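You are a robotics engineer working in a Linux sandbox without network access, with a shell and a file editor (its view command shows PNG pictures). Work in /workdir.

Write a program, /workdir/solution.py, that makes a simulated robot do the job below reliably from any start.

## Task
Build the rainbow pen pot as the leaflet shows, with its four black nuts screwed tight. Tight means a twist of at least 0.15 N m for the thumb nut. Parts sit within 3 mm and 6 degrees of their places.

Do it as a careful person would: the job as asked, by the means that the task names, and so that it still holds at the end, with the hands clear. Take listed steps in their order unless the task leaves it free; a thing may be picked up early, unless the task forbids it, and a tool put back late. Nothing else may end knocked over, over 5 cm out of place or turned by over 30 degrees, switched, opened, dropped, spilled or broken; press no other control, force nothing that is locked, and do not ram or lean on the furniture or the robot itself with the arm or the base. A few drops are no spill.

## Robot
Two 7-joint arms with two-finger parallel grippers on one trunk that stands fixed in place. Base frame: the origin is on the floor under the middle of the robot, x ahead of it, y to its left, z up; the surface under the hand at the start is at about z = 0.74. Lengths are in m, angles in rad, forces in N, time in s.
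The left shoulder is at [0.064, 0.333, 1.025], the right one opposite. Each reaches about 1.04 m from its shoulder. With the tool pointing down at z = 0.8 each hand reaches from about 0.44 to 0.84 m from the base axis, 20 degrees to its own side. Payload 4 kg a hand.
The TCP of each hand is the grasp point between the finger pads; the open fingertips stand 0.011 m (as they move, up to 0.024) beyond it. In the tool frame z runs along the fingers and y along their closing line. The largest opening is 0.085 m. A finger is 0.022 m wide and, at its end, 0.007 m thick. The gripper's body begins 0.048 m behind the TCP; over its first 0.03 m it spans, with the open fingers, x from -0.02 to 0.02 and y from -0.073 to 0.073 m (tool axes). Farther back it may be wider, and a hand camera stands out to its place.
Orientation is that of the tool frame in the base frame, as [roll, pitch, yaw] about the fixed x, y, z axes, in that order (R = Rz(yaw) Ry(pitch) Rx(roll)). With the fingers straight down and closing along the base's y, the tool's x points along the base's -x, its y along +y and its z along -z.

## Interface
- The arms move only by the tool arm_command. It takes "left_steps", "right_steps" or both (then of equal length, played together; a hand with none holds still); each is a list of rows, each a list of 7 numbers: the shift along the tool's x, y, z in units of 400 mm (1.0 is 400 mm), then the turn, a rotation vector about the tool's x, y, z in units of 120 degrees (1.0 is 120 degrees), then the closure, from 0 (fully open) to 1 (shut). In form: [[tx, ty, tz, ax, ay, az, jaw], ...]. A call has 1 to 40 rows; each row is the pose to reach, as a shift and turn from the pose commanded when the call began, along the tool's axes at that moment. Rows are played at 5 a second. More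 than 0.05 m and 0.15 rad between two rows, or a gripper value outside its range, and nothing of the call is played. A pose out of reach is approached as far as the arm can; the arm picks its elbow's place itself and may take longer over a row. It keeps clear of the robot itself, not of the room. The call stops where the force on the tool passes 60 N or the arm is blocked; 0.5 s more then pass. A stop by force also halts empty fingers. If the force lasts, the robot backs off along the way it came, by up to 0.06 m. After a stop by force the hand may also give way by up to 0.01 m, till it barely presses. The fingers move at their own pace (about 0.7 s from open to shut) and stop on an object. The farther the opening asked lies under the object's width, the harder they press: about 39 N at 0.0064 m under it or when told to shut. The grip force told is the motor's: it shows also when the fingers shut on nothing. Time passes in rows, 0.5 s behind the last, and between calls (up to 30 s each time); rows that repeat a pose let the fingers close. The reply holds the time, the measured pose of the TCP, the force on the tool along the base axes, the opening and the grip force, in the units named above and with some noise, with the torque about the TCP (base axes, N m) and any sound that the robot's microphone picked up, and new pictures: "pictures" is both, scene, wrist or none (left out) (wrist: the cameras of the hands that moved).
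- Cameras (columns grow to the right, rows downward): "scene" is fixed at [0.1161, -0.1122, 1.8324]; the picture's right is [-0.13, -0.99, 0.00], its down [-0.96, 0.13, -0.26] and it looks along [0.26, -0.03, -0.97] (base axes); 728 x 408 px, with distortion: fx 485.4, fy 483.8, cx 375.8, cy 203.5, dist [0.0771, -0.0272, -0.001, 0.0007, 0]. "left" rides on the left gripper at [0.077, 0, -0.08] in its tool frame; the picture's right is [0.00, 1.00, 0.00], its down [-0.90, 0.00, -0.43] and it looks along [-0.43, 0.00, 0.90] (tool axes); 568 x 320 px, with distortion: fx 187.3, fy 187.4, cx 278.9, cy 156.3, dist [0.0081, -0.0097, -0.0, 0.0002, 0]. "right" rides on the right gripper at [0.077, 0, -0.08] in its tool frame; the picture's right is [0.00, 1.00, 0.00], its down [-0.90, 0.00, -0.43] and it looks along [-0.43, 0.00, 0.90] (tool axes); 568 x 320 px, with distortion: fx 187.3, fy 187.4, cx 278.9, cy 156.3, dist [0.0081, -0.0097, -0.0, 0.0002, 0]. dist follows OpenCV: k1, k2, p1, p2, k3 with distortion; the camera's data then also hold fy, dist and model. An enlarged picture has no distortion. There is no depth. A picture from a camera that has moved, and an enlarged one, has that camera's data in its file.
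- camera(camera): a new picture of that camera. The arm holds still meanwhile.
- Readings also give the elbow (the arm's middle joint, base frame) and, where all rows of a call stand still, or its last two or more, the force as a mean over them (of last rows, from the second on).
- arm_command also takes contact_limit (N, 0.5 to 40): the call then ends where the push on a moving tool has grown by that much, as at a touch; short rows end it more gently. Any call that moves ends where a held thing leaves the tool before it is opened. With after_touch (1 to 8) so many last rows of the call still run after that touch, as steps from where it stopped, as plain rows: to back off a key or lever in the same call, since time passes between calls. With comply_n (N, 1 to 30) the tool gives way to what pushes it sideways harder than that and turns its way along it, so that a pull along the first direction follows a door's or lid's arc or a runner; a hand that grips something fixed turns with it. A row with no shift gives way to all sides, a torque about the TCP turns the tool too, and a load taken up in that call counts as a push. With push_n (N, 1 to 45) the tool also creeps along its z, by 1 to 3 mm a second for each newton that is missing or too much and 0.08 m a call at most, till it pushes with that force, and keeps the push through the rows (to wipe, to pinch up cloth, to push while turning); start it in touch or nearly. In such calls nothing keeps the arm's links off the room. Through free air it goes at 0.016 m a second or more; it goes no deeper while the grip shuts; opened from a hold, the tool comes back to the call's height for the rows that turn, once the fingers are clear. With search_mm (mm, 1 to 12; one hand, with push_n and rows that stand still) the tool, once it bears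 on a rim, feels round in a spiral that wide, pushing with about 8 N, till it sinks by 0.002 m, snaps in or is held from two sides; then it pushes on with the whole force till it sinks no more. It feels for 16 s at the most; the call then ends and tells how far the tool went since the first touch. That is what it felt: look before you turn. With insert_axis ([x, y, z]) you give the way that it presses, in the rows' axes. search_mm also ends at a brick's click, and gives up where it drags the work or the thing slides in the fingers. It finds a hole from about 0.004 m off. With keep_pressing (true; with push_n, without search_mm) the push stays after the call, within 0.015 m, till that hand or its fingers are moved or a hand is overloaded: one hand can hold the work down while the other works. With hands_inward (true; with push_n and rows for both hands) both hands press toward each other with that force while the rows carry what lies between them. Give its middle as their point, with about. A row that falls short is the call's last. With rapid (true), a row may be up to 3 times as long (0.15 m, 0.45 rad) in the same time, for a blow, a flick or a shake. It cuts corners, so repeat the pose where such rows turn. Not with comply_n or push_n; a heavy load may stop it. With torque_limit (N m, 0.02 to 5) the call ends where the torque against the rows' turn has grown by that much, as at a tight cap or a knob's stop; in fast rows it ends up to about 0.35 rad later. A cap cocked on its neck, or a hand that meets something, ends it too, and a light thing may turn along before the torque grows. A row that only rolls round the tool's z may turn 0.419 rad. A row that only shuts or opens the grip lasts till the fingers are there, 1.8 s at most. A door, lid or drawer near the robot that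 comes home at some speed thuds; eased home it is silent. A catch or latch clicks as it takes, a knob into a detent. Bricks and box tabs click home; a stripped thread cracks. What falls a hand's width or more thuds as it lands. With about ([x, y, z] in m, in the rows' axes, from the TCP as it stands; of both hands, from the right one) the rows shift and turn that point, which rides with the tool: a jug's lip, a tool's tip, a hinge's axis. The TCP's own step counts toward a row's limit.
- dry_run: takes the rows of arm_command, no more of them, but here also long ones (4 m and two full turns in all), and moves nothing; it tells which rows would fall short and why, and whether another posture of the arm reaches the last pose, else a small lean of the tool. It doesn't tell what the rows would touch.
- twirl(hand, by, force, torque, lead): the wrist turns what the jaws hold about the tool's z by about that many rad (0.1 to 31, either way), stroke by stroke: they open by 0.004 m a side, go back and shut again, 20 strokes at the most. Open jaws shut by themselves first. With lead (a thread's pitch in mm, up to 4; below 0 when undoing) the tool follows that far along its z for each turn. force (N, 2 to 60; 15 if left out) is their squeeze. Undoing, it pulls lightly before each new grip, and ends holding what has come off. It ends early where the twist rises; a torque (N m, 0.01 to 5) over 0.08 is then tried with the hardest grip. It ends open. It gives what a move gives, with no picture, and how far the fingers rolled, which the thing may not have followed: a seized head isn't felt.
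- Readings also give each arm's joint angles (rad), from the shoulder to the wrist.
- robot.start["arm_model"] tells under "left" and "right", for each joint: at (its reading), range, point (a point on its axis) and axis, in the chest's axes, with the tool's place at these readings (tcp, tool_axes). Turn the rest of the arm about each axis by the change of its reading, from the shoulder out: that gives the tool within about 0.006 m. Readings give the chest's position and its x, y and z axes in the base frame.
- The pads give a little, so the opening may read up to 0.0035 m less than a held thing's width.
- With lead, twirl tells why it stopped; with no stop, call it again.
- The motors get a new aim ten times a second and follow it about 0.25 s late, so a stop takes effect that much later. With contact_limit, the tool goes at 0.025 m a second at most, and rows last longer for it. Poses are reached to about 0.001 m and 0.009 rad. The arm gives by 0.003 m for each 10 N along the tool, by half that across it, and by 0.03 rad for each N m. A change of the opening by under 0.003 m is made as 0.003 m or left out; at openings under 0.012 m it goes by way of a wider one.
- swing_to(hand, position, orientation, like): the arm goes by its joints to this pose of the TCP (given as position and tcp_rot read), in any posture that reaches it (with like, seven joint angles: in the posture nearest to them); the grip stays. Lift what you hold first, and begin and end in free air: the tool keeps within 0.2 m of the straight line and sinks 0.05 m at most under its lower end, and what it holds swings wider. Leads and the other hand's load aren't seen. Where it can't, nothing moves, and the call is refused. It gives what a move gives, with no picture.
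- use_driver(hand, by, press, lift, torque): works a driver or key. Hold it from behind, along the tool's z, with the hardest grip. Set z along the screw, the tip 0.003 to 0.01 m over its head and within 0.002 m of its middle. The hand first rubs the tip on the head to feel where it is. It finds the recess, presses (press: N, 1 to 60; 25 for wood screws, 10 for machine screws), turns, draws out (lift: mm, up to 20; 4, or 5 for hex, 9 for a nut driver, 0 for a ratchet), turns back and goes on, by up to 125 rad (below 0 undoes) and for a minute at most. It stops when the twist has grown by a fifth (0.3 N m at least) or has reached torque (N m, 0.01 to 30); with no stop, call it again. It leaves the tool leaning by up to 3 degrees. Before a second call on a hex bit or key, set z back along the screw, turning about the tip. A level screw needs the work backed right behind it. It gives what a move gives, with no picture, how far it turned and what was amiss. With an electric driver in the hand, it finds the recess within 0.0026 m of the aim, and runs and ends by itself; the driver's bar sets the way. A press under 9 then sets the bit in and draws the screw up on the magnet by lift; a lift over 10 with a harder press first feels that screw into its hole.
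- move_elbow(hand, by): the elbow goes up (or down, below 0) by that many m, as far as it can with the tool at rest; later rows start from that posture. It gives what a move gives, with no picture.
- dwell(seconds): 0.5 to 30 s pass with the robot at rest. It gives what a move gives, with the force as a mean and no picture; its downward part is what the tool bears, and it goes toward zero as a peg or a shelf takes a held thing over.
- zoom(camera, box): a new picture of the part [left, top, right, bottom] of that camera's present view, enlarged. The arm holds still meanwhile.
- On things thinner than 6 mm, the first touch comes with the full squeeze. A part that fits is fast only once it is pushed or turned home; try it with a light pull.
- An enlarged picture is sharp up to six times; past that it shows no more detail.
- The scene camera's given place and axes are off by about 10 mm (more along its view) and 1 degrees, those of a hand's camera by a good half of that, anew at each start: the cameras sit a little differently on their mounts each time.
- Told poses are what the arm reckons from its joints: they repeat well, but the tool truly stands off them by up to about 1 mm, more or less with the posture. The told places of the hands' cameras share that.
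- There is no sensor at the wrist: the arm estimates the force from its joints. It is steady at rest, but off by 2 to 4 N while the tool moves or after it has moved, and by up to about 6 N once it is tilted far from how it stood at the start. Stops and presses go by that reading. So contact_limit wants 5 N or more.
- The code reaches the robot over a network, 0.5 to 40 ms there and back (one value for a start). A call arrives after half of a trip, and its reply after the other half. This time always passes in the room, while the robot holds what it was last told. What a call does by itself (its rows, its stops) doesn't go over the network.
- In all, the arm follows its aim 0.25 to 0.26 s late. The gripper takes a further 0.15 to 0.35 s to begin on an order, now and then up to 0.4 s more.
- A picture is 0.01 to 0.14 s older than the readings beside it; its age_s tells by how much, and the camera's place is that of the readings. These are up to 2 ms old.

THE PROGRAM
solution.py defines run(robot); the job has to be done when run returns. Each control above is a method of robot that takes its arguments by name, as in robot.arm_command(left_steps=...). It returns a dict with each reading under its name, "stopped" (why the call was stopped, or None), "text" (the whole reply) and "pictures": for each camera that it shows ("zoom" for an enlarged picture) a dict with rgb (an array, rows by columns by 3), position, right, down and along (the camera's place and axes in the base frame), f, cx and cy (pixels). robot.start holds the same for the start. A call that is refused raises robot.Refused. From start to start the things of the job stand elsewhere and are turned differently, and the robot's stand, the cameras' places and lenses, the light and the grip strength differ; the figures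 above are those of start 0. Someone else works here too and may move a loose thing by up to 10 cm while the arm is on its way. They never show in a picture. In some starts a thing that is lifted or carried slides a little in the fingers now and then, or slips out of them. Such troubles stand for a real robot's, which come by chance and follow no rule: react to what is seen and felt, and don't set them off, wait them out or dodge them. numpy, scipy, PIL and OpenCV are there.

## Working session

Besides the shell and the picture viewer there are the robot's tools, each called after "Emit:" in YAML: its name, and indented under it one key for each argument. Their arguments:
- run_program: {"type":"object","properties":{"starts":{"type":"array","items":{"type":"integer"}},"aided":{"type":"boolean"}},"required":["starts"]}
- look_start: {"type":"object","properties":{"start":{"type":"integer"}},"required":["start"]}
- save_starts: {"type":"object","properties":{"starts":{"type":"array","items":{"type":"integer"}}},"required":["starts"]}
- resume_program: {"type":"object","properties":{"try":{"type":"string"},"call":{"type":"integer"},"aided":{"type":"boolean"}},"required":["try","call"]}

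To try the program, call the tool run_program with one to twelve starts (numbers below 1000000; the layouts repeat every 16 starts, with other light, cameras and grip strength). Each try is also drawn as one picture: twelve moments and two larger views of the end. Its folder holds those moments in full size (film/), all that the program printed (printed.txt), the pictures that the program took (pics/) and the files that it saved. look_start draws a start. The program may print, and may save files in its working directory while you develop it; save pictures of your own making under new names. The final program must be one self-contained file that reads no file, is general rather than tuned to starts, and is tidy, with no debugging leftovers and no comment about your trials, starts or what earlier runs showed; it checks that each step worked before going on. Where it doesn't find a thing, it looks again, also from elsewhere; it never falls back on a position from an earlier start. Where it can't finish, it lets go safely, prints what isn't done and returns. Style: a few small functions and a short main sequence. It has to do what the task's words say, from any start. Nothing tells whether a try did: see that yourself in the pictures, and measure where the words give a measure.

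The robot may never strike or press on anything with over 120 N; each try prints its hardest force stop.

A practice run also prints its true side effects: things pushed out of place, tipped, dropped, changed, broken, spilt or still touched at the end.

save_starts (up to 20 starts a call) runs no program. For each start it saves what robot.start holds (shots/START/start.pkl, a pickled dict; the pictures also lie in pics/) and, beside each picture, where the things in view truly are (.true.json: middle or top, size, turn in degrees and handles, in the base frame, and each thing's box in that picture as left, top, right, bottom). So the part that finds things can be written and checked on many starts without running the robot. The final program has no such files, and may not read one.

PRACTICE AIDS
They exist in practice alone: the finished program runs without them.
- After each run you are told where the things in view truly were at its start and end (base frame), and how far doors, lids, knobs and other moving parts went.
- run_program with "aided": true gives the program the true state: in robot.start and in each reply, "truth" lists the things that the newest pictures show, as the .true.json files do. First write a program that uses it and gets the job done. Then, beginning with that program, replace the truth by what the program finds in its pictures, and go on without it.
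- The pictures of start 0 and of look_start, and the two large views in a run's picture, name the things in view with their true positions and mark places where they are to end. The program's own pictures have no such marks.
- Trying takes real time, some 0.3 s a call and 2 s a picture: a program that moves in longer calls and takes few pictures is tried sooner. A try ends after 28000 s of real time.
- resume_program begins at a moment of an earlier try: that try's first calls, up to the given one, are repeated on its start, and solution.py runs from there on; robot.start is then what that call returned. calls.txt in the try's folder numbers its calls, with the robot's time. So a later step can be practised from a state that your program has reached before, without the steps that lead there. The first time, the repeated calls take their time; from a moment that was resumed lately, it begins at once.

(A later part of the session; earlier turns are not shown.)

View /workdir/v/end033.png

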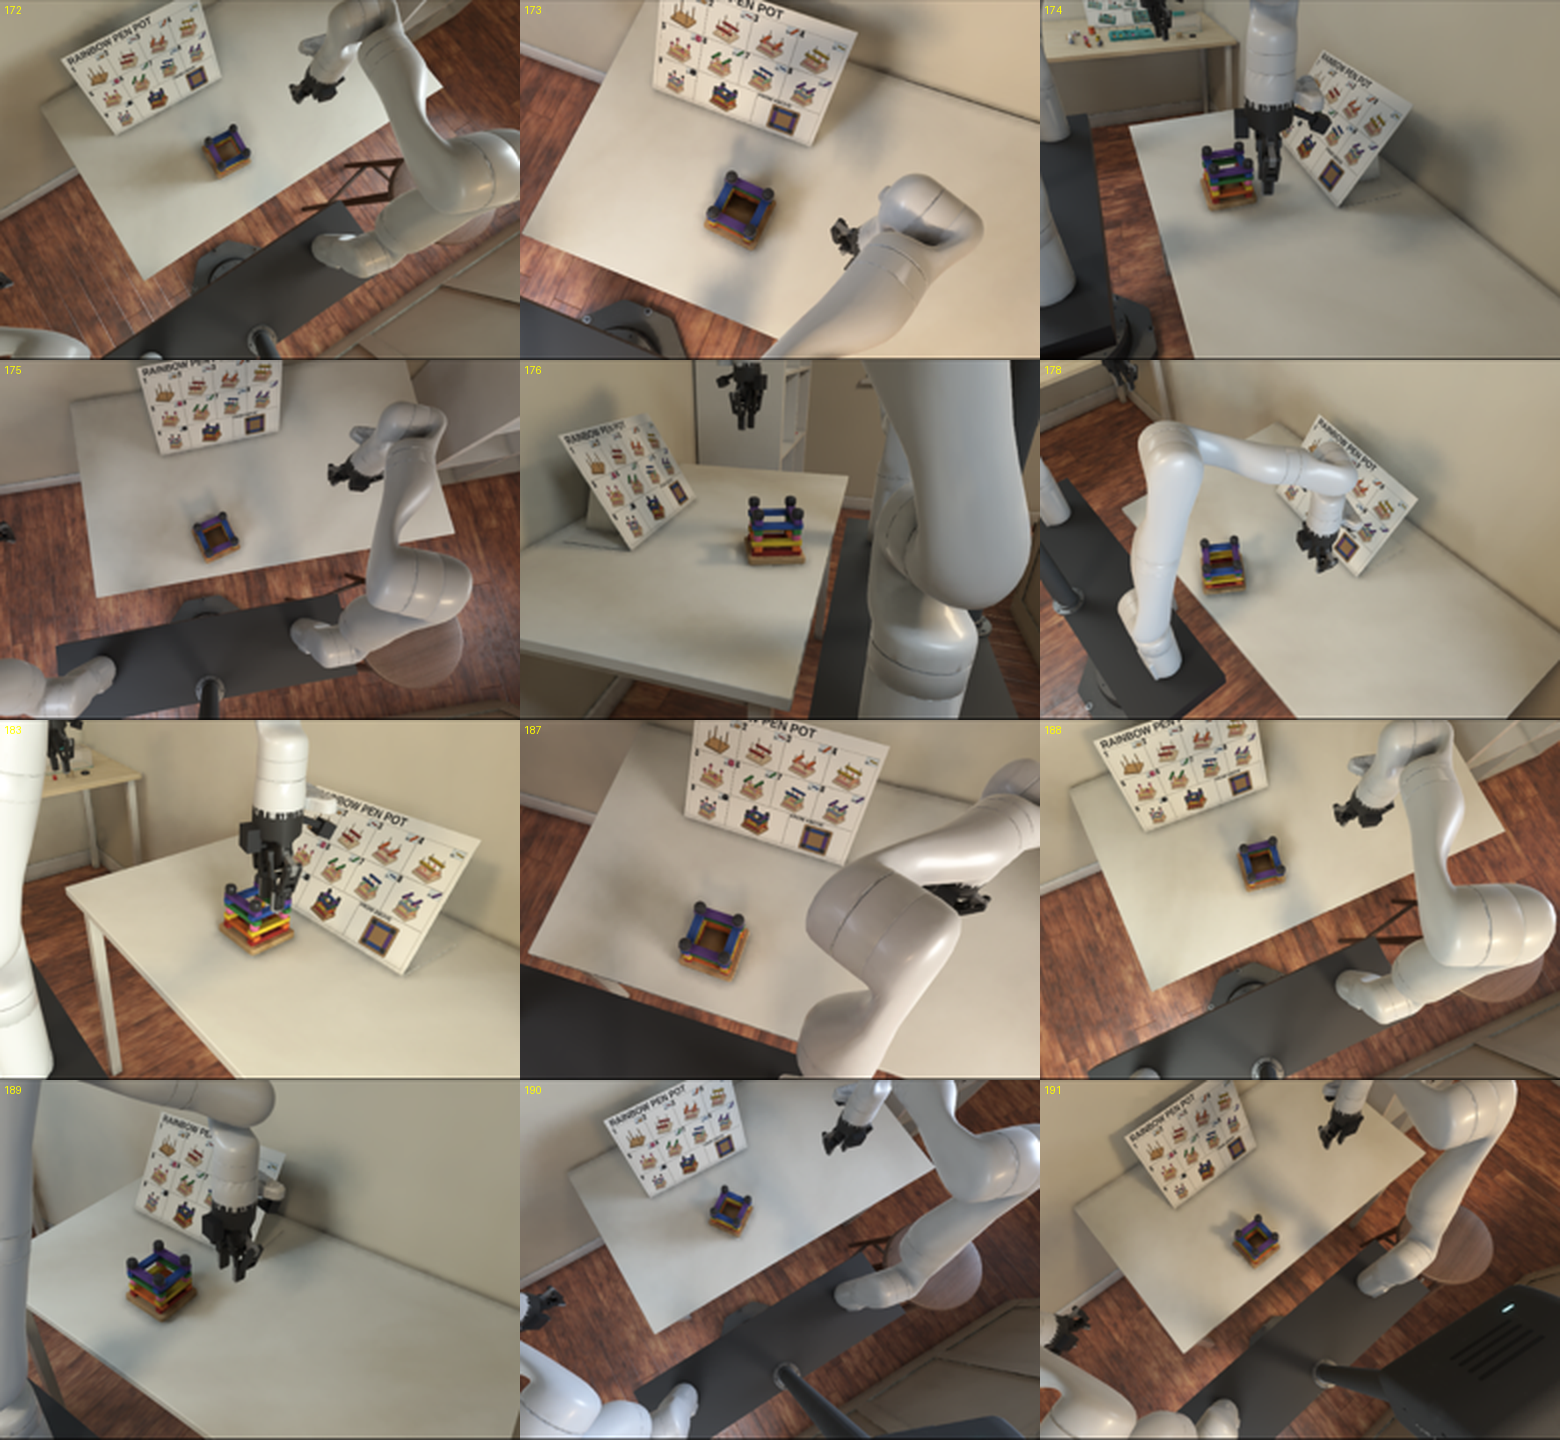

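View /workdir/runs/033_start174/film.png

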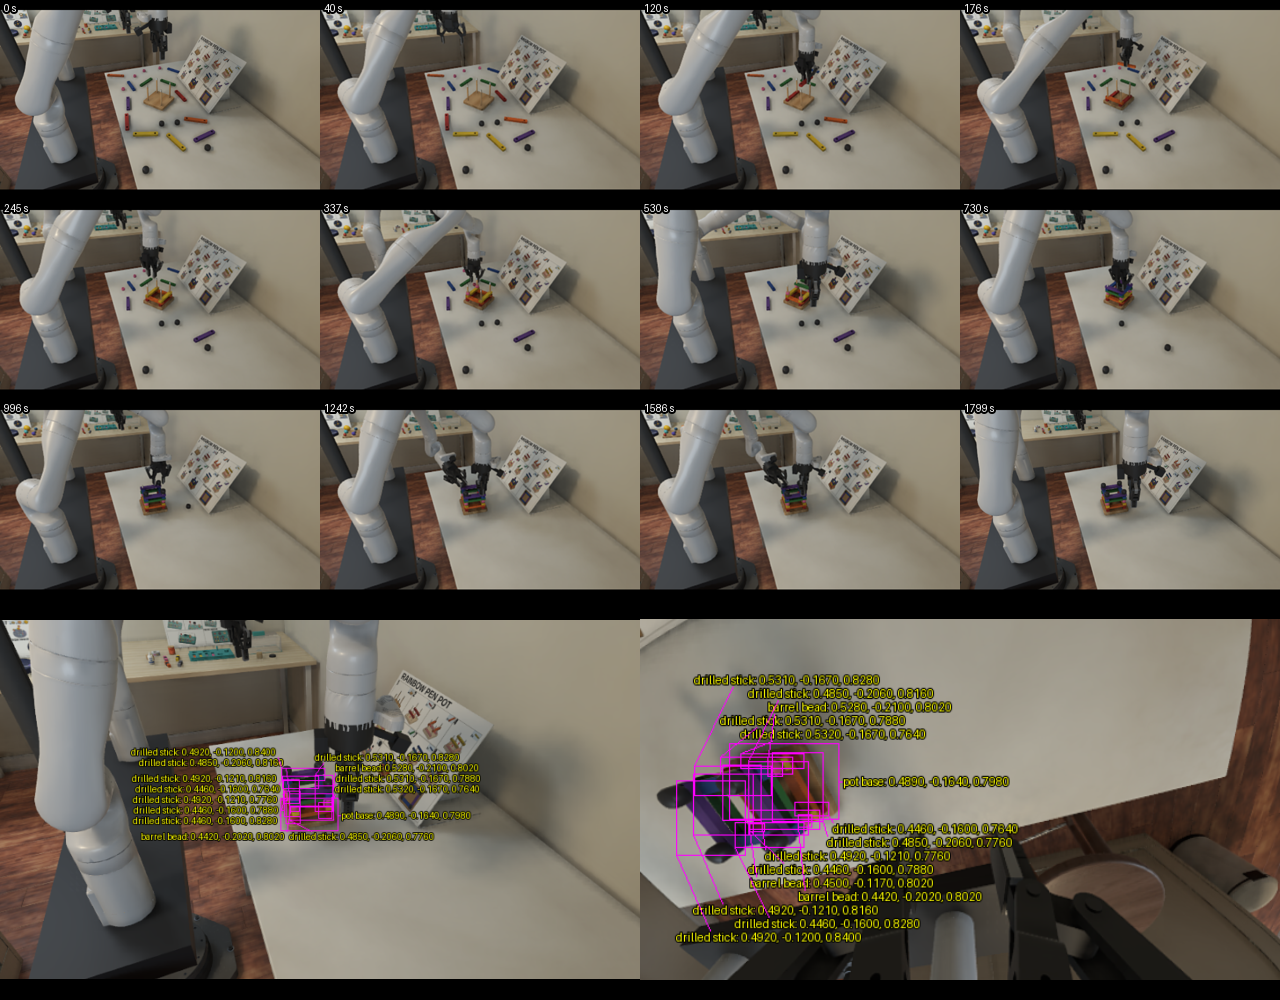

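```bash
cd /workdir; sed -n '445,475p' runs/033_start174/calls.txt | tr '\n' ';'; echo; ls runs/033_start174/pics | grep png | sed -n '95,125p' | tr '\n' ' '; echo; cat runs/033_start174/pics/$(ls runs/033_start174/pics | grep json | sed -n 110p) | head -c 700; echo
python3 - <<'E'
from PIL import Image, ImageDraw
import glob,re,os
def pics(s):
    L=[l.split() for l in open(f'runs/033_start{s}/calls.txt')]
    obs=[(int(l[0]),l[3]) for l in L if l[3] in('camera','zoom')]
    P=sorted(glob.glob(f'runs/033_start{s}/pics/*.png'))[3:]
    return obs,P
def tile(p,txt,w=390):
    im=Image.open(p).convert('RGB'); im=im.resize((w,w*320//568),Image.LANCZOS)
    ImageDraw.Draw(im).text((3,3),txt,fill=(255,0,0)); return im
def sheet(T,c,f):
    w,h=T[0].size; W=Image.new('RGB',(w*c,h*-(-len(T)//c)))
    for i,t in enumerate(T): W.paste(t,(w*(i%c),h*(i//c)))
    W.save(f)
obs,P=pics(174); print(len(obs),len(P))
k=[c for c,_ in obs].index(465)
sheet([tile(P[i],f'{obs[i]} {os.path.basename(P[i])}') for i in range(k-5,k+3)],4,'v/p174.png')
T=[]
for s,c in [(172,263),(172,479),(173,41),(173,226),(173,489),(174,218),(175,40),(183,60),(189,329),(190,111),(191,242),(191,423)]:
    obs,P=pics(s); k=[x for x,_ in obs].index(c)
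    L=[l.split() for l in open(f'runs/033_start{s}/calls.txt')]
    print(s,c,' '.join(f"{b[3][:3]}:{float(b[1])-float(a[1]):.1f}" for a,b in zip(L[c-18:c-1],L[c-17:c])))
    T+=[tile(P[i],f'{s} {obs[i]}',260) for i in (k-2,k-1)]
sheet(T,6,'v/res033.png')
E
```

```text
445 741.0 s arm_command;446 743.3 s arm_command;447 744.0 s arm_command;448 747.0 s arm_command;449 753.2 s arm_command;450 754.6 s arm_command;451 755.9 s arm_command;452 759.3 s arm_command;453 759.3 s zoom;454 760.3 s arm_command;455 765.6 s arm_command;456 767.0 s arm_command;457 768.5 s arm_command;458 768.5 s zoom;459 769.3 s arm_command;460 772.2 s arm_command;461 773.4 s arm_command;462 775.2 s arm_command;463 776.1 s arm_command;464 776.1 s zoom;465 776.5 s camera;466 779.1 s arm_command;467 779.1 s zoom;468 780.4 s arm_command;469 780.4 s zoom;470 781.5 s arm_command;471 782.6 s arm_command;472 783.3 s arm_command;473 784.2 s arm_command;474 833.7 s twirl;475 834.6 s arm_command;
452_zoom.png 458_zoom.png 463_zoom.png 465_zoom.png 470_zoom.png 476_zoom.png 499_zoom.png 504_zoom.png 511_zoom.png 512_right.png 514_zoom.png 516_zoom.png 525_zoom.png 527_zoom.png 532_zoom.png 537_zoom.png 546_zoom.png 549_zoom.png 554_zoom.png 560_zoom.png 567_zoom.png 569_zoom.png 574_zoom.png 580_zoom.png 595_zoom.png 598_zoom.png 638_zoom.png 649_zoom.png 651_zoom.png 693_zoom.png 
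{"position": [0.5179, -0.2076, 0.9875], "right": [-0.0367, -0.9993, -0.0037], "down": [-0.9007, 0.0315, 0.4333], "along": [-0.4329, 0.0193, -0.9013], "f": 240.7, "cx": 376.9, "cy": 206.9, "age_s": 0.031}
121 121
172 263 arm:0.8 arm:2.5 arm:1.3 arm:1.5 arm:1.5 zoo:0.0 arm:3.3 zoo:0.1 arm:2.6 zoo:0.0 arm:2.6 zoo:0.0 arm:4.0 zoo:0.1 arm:2.5 arm:3.9 cam:0.0
172 479 zoo:0.0 arm:2.8 zoo:0.0 arm:2.4 zoo:0.0 arm:1.0 arm:5.3 arm:1.4 arm:1.3 zoo:0.0 arm:0.8 arm:2.8 arm:1.5 arm:1.1 arm:2.8 arm:3.6 cam:0.0
173 41 cam:0.0 arm:1.9 cam:0.0 arm:1.9 cam:0.1 arm:24.9 arm:1.3 zoo:0.0 arm:0.9 arm:5.3 arm:1.4 arm:1.5 arm:1.5 arm:2.1 arm:2.5 arm:3.9 cam:0.0
173 226 arm:1.3 arm:1.1 zoo:0.1 arm:4.6 zoo:0.0 arm:1.0 arm:5.3 arm:1.4 arm:1.3 zoo:0.0 arm:1.6 arm:1.9 arm:2.0 arm:1.1 arm:2.3 arm:3.6 cam:0.0
173 489 arm:1.3 zoo:0.0 arm:0.8 arm:1.7 arm:1.2 arm:2.5 arm:0.9 zoo:0.0 arm:1.2 arm:1.1 twi:59.1 arm:1.4 arm:0.9 zoo:0.0 arm:3.1 arm:3.6 cam:0.1
174 218 arm:3.4 arm:1.3 arm:1.1 zoo:0.0 arm:4.7 arm:2.1 zoo:0.0 arm:1.0 arm:5.3 arm:1.4 arm:1.5 arm:0.8 arm:1.8 arm:1.5 arm:1.3 arm:3.1 cam:0.0
175 40 arm:1.8 cam:0.0 arm:1.7 cam:0.0 arm:1.8 cam:0.0 arm:30.0 zoo:0.0 arm:0.9 arm:5.3 arm:1.4 arm:1.5 arm:1.5 arm:1.5 arm:1.3 arm:3.8 cam:0.1
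183 60 arm:0.9 arm:4.8 arm:1.3 arm:1.3 zoo:0.0 arm:2.1 arm:3.1 zoo:0.0 arm:0.8 arm:5.3 arm:1.5 arm:1.5 arm:1.6 arm:0.7 arm:1.2 arm:3.8 cam:0.0
189 329 arm:1.3 arm:1.1 zoo:0.1 arm:3.8 zoo:0.0 arm:1.0 arm:5.4 arm:1.4 arm:1.5 arm:0.8 arm:0.6 arm:1.4 arm:0.7 arm:1.0 arm:2.1 arm:3.8 cam:0.1
190 111 zoo:0.0 arm:0.9 arm:4.3 arm:1.1 arm:1.9 zoo:0.0 arm:2.7 zoo:0.0 arm:1.1 arm:5.4 arm:2.1 arm:1.5 arm:1.4 arm:1.4 arm:1.7 arm:3.7 cam:0.0
191 242 arm:1.5 arm:2.3 arm:2.1 arm:1.7 arm:1.3 arm:3.9 arm:3.6 zoo:0.1 arm:0.9 arm:5.3 arm:1.4 arm:1.6 arm:1.3 arm:2.1 arm:4.2 arm:3.8 cam:0.0
191 423 arm:1.8 arm:1.3 arm:1.0 zoo:0.0 arm:4.8 arm:1.5 zoo:0.0 arm:3.0 zoo:0.0 arm:2.9 zoo:0.0 arm:3.0 zoo:0.0 arm:4.6 arm:1.1 arm:4.3 cam:0.0
```

View /workdir/v/p174.png

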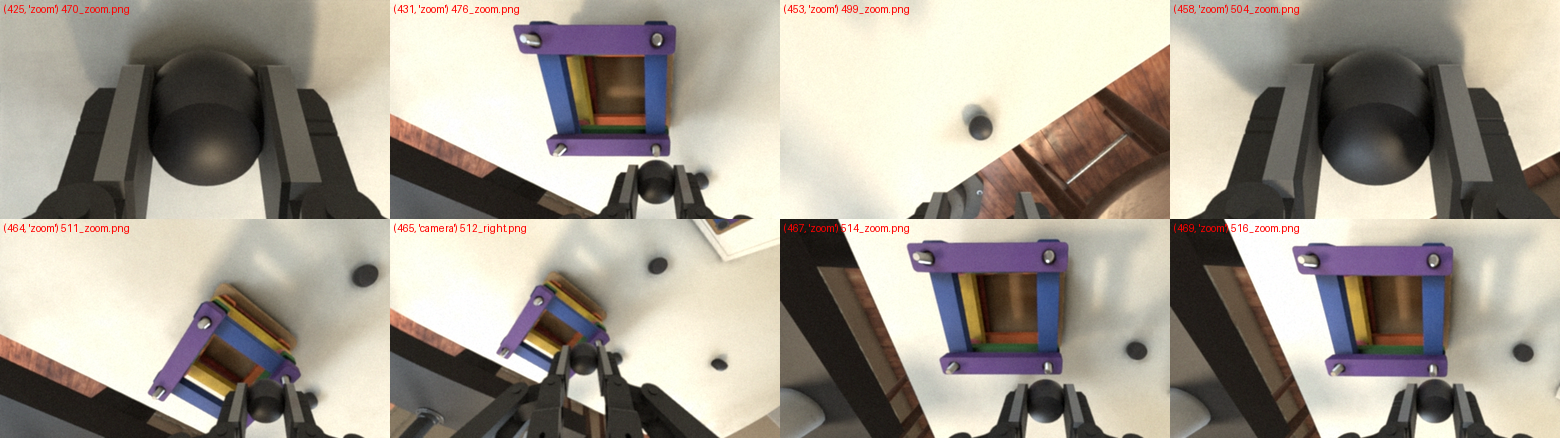

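View /workdir/v/res033.png

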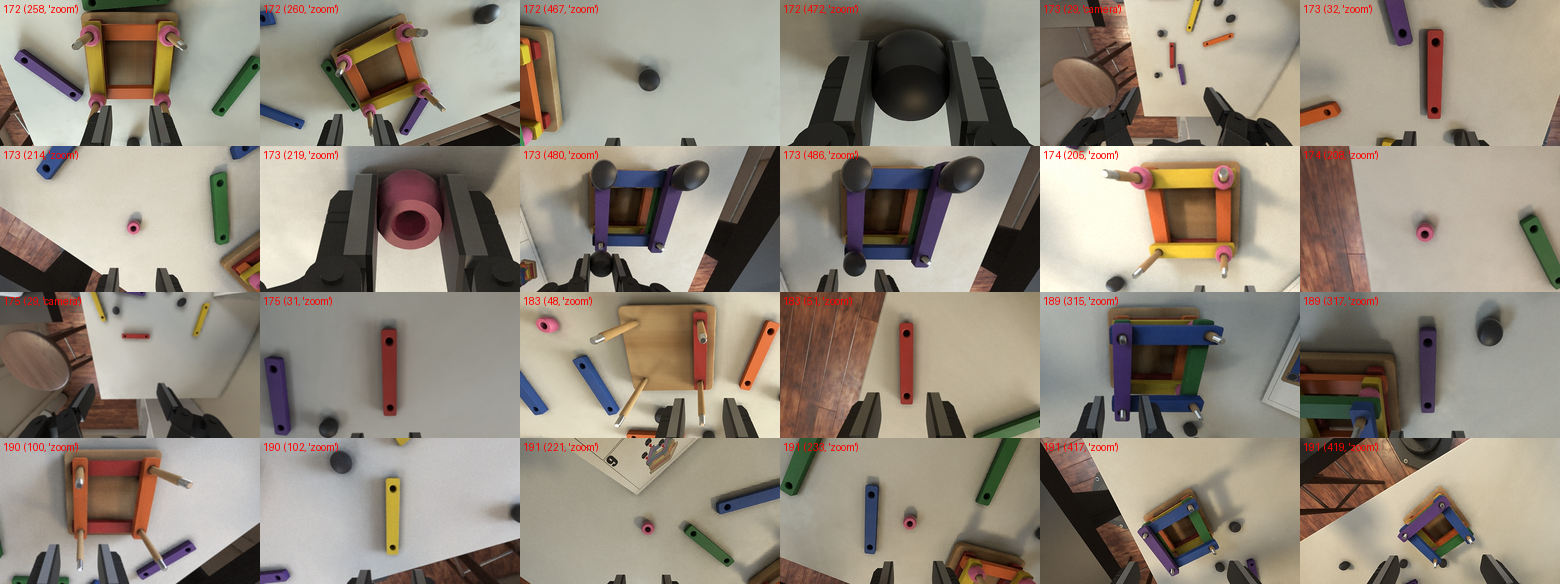

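```bash
cd /workdir; python3 - <<'E'
import numpy as np
T={
172:((.494,-.23,85),[(.451,-.227,.764,84),(.536,-.234,.764,-95),(.497,-.188,.776,175),(.49,-.273,.776,-5),(.451,-.226,.788,85),(.536,-.234,.788,85),(.532,-.277,.802,0),(.54,-.192,.802,0),(.447,-.269,.802,0),(.455,-.184,.802,0),(.498,-.188,.816,175),(.49,-.273,.816,-5),(.451,-.226,.828,85),(.536,-.234,.828,-95),(.497,-.187,.84,-5)]),
173:((.513,-.229,85),[(.517,-.186,.764,175),(.509,-.271,.764,-5),(.471,-.224,.776,85),(.556,-.232,.776,-94),(.516,-.186,.788,175),(.51,-.271,.788,-5),(.559,-.189,.802,0),(.467,-.267,.802,0),(.474,-.182,.802,0),(.552,-.275,.802,0),(.556,-.232,.816,86),(.471,-.225,.816,-95),(.516,-.186,.828,175),(.509,-.271,.828,-5),(.556,-.232,.84,85)]),
174:((.489,-.164,85),[(.532,-.167,.764,85),(.446,-.16,.764,-95),(.492,-.121,.776,-5),(.485,-.206,.776,175),(.446,-.16,.788,-95),(.531,-.167,.788,-95),(.528,-.21,.802,0),(.45,-.117,.802,0),(.442,-.202,.802,0),(.535,-.125,.802,0),(.492,-.121,.816,175),(.485,-.206,.816,-5),(.446,-.16,.828,85),(.531,-.167,.828,85),(.492,-.12,.84,175)]),
175:((.41,-.104,14),[(.4,-.063,.764,14),(.421,-.145,.764,-166),(.369,-.114,.776,-76),(.452,-.093,.776,105),(.421,-.145,.788,14),(.4,-.062,.788,15),(.462,-.134,.802,0),(.379,-.155,.802,0),(.441,-.051,.802,0),(.358,-.073,.802,0),(.452,-.093,.816,104),(.369,-.115,.816,104),(.4,-.062,.828,14),(.421,-.145,.828,-166),(.452,-.093,.84,-76)]),
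176:((.314,-.174,21),[(.299,-.134,.764,21),(.329,-.213,.764,21),(.274,-.189,.776,111),(.354,-.158,.776,-68),(.299,-.133,.788,-159),(.329,-.214,.788,-159),(.289,-.229,.802,0),(.259,-.149,.802,0),(.369,-.198,.802,0),(.338,-.118,.802,0),(.274,-.189,.816,-69),(.354,-.158,.816,-69),(.299,-.134,.828,-159),(.329,-.214,.828,21),(.353,-.158,.84,-69)]),
178:((.345,-.214,58),[(.368,-.178,.764,-32),(.323,-.251,.764,-32),(.309,-.192,.776,58),(.381,-.237,.776,58),(.323,-.251,.788,-32),(.368,-.178,.788,148),(.331,-.155,.802,0),(.359,-.274,.802,0),(.404,-.201,.802,0),(.286,-.228,.802,0),(.309,-.191,.816,58),(.381,-.237,.816,58),(.368,-.178,.828,-32),(.323,-.25,.828,148),(.308,-.191,.84,58)]),
183:((.617,-.26,90),[(.618,-.217,.764,-1),(.617,-.303,.764,0),(.66,-.26,.776,89),(.575,-.26,.776,89),(.618,-.217,.788,180),(.617,-.302,.788,180),(.659,-.303,.802,0),(.575,-.216,.802,0),(.574,-.302,.802,0),(.66,-.217,.802,0),(.574,-.259,.816,-91),(.66,-.26,.816,-90),(.618,-.217,.828,179),(.617,-.302,.828,180),(.661,-.259,.84,-91)]),
187:((.33,-.085,178),[(.332,-.042,.764,-2),(.329,-.128,.764,178),(.373,-.087,.776,88),(.288,-.084,.776,-92),(.332,-.042,.788,178),(.329,-.128,.788,178),(.289,-.041,.802,0),(.286,-.126,.802,0),(.371,-.129,.802,0),(.375,-.044,.802,0),(.373,-.086,.816,88),(.288,-.084,.816,-92),(.332,-.042,.828,178),(.329,-.128,.828,178),(.373,-.086,.84,88)]),
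188:((.499,-.236,81),[(.506,-.194,.764,-10),(.493,-.279,.764,171),(.542,-.243,.776,-99),(.457,-.229,.776,80),(.492,-.279,.788,-10),(.506,-.194,.788,-10),(.535,-.285,.802,0),(.548,-.201,.802,0),(.45,-.271,.802,0),(.464,-.187,.802,0),(.457,-.229,.816,-99),(.542,-.244,.816,81),(.507,-.194,.828,-10),(.492,-.278,.828,171),(.457,-.229,.84,81)]),
189:((.505,-.23,88),[(.507,-.187,.764,178),(.504,-.273,.764,-2),(.463,-.228,.776,88),(.548,-.231,.776,-92),(.507,-.187,.788,177),(.504,-.272,.788,-2),(.461,-.271,.802,0),(.464,-.186,.802,0),(.55,-.189,.802,0),(.546,-.274,.802,0),(.548,-.231,.816,87),(.462,-.228,.816,-93),(.507,-.187,.828,177),(.503,-.272,.828,-2),(.548,-.231,.84,88)]),
190:((.522,-.129,34),[(.547,-.164,.764,34),(.499,-.093,.764,-146),(.558,-.105,.776,-56),(.487,-.152,.776,124),(.498,-.093,.788,-146),(.546,-.164,.788,-146),(.511,-.188,.802,0),(.463,-.117,.802,0),(.534,-.069,.802,0),(.581,-.14,.802,0),(.558,-.105,.816,124),(.487,-.153,.816,-56),(.498,-.093,.828,34),(.546,-.164,.828,34),(.557,-.105,.84,124)]),
191:((.422,-.111,0),[(.422,-.068,.764,0),(.423,-.154,.764,-180),(.379,-.11,.776,-90),(.465,-.11,.776,90),(.422,-.154,.788,0),(.422,-.068,.788,0),(.465,-.154,.802,0),(.38,-.154,.802,0),(.465,-.068,.802,0),(.379,-.068,.802,0),(.465,-.11,.816,90),(.379,-.111,.816,90),(.422,-.068,.828,0),(.422,-.153,.828,-180),(.465,-.11,.84,-90)]),
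}
Z=[.764]*2+[.776]*2+[.788]*2+[.802]*4+[.816]*2+[.828]*2+[.84]
for s,((x,y,a),P) in T.items():
    c,n=np.cos(np.radians(a)),np.sin(np.radians(a)); e=[];r=[];ax=''
    for (px,py,pz,pa),z in zip(P,Z):
        u=abs(np.array([c*(px-x)+n*(py-y),-n*(px-x)+c*(py-y)]))
        if z==.802: g=[.043,.043]
        else:
            k=u.argmax(); g=np.eye(2)[k]*.043; r.append(abs((pa-a-90*(k==0)+90)%180-90)); ax+='AB'[k]
        e.append(np.hypot(np.linalg.norm(u-g),pz-z))
    print(s,'worst %.1f mm, %.0f deg'%(max(e)*1e3,max(r)),ax)
from PIL import Image, ImageDraw
import glob,os
def pics(s):
    L=[l.split() for l in open(f'runs/033_start{s}/calls.txt')]
    return [(int(l[0]),l[3]) for l in L if l[3] in('camera','zoom')],sorted(glob.glob(f'runs/033_start{s}/pics/*.png'))[3:]
def tile(p,txt,w=260):
    im=Image.open(p).convert('RGB').resize((w,w*320//568),Image.LANCZOS); ImageDraw.Draw(im).text((3,3),txt,fill=(255,0,0)); return im
def sheet(T,c,f):
    w,h=T[0].size; W=Image.new('RGB',(w*c,h*-(-len(T)//c)))
    for i,t in enumerate(T): W.paste(t,(w*(i%c),h*(i//c)))
    W.save(f)
R=[]
for s,c,idx in [(172,263,(-8,-7,-6,-5,-4,-3)),(191,423,(-8,-7,-6,-5,-4,-3)),(173,226,(-1,12,13,14,15,16)),(172,479,(-1,12,13,14,15,16))]:
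    obs,P=pics(s); k=[x for x,_ in obs].index(c); R+=[tile(P[k+i],f'{s} {obs[k+i][0]}') for i in idx]
for s in (172,173,174,175,176,178,183,187,188,189,190,191):
    obs,P=pics(s); R.append(tile(P[-1],f'{s} last'))
sheet(R,6,'v/chk033.png')
E
```

```text
172 worst 1.2 mm, 1 deg BBAABBAABBA
173 worst 1.5 mm, 1 deg AABBAABBAAB
174 worst 1.4 mm, 0 deg BBAABBAABBA
175 worst 1.3 mm, 1 deg BBAABBAABBA
176 worst 1.3 mm, 1 deg BBAABBAABBA
178 worst 1.0 mm, 0 deg AABBAABBAAB
183 worst 1.4 mm, 1 deg AABBAABBAAB
187 worst 1.1 mm, 0 deg BBAABBAABBA
188 worst 1.4 mm, 1 deg AABBAABBAAB
189 worst 1.1 mm, 1 deg AABBAABBAAB
190 worst 1.2 mm, 0 deg BBAABBAABBA
191 worst 1.0 mm, 0 deg BBAABBAABBA
```

View /workdir/v/chk033.png

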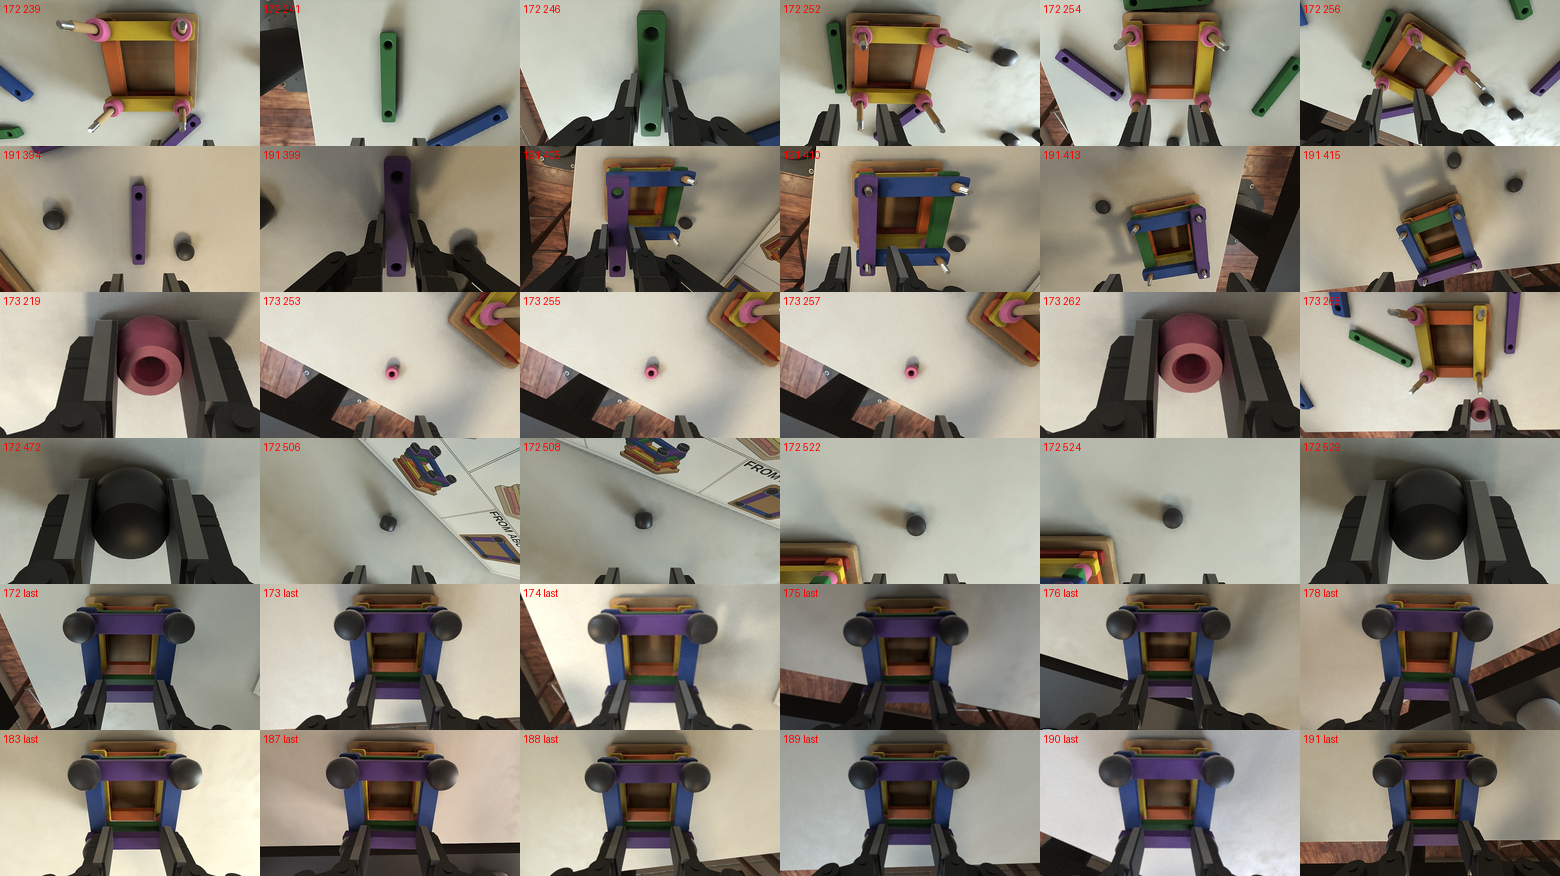

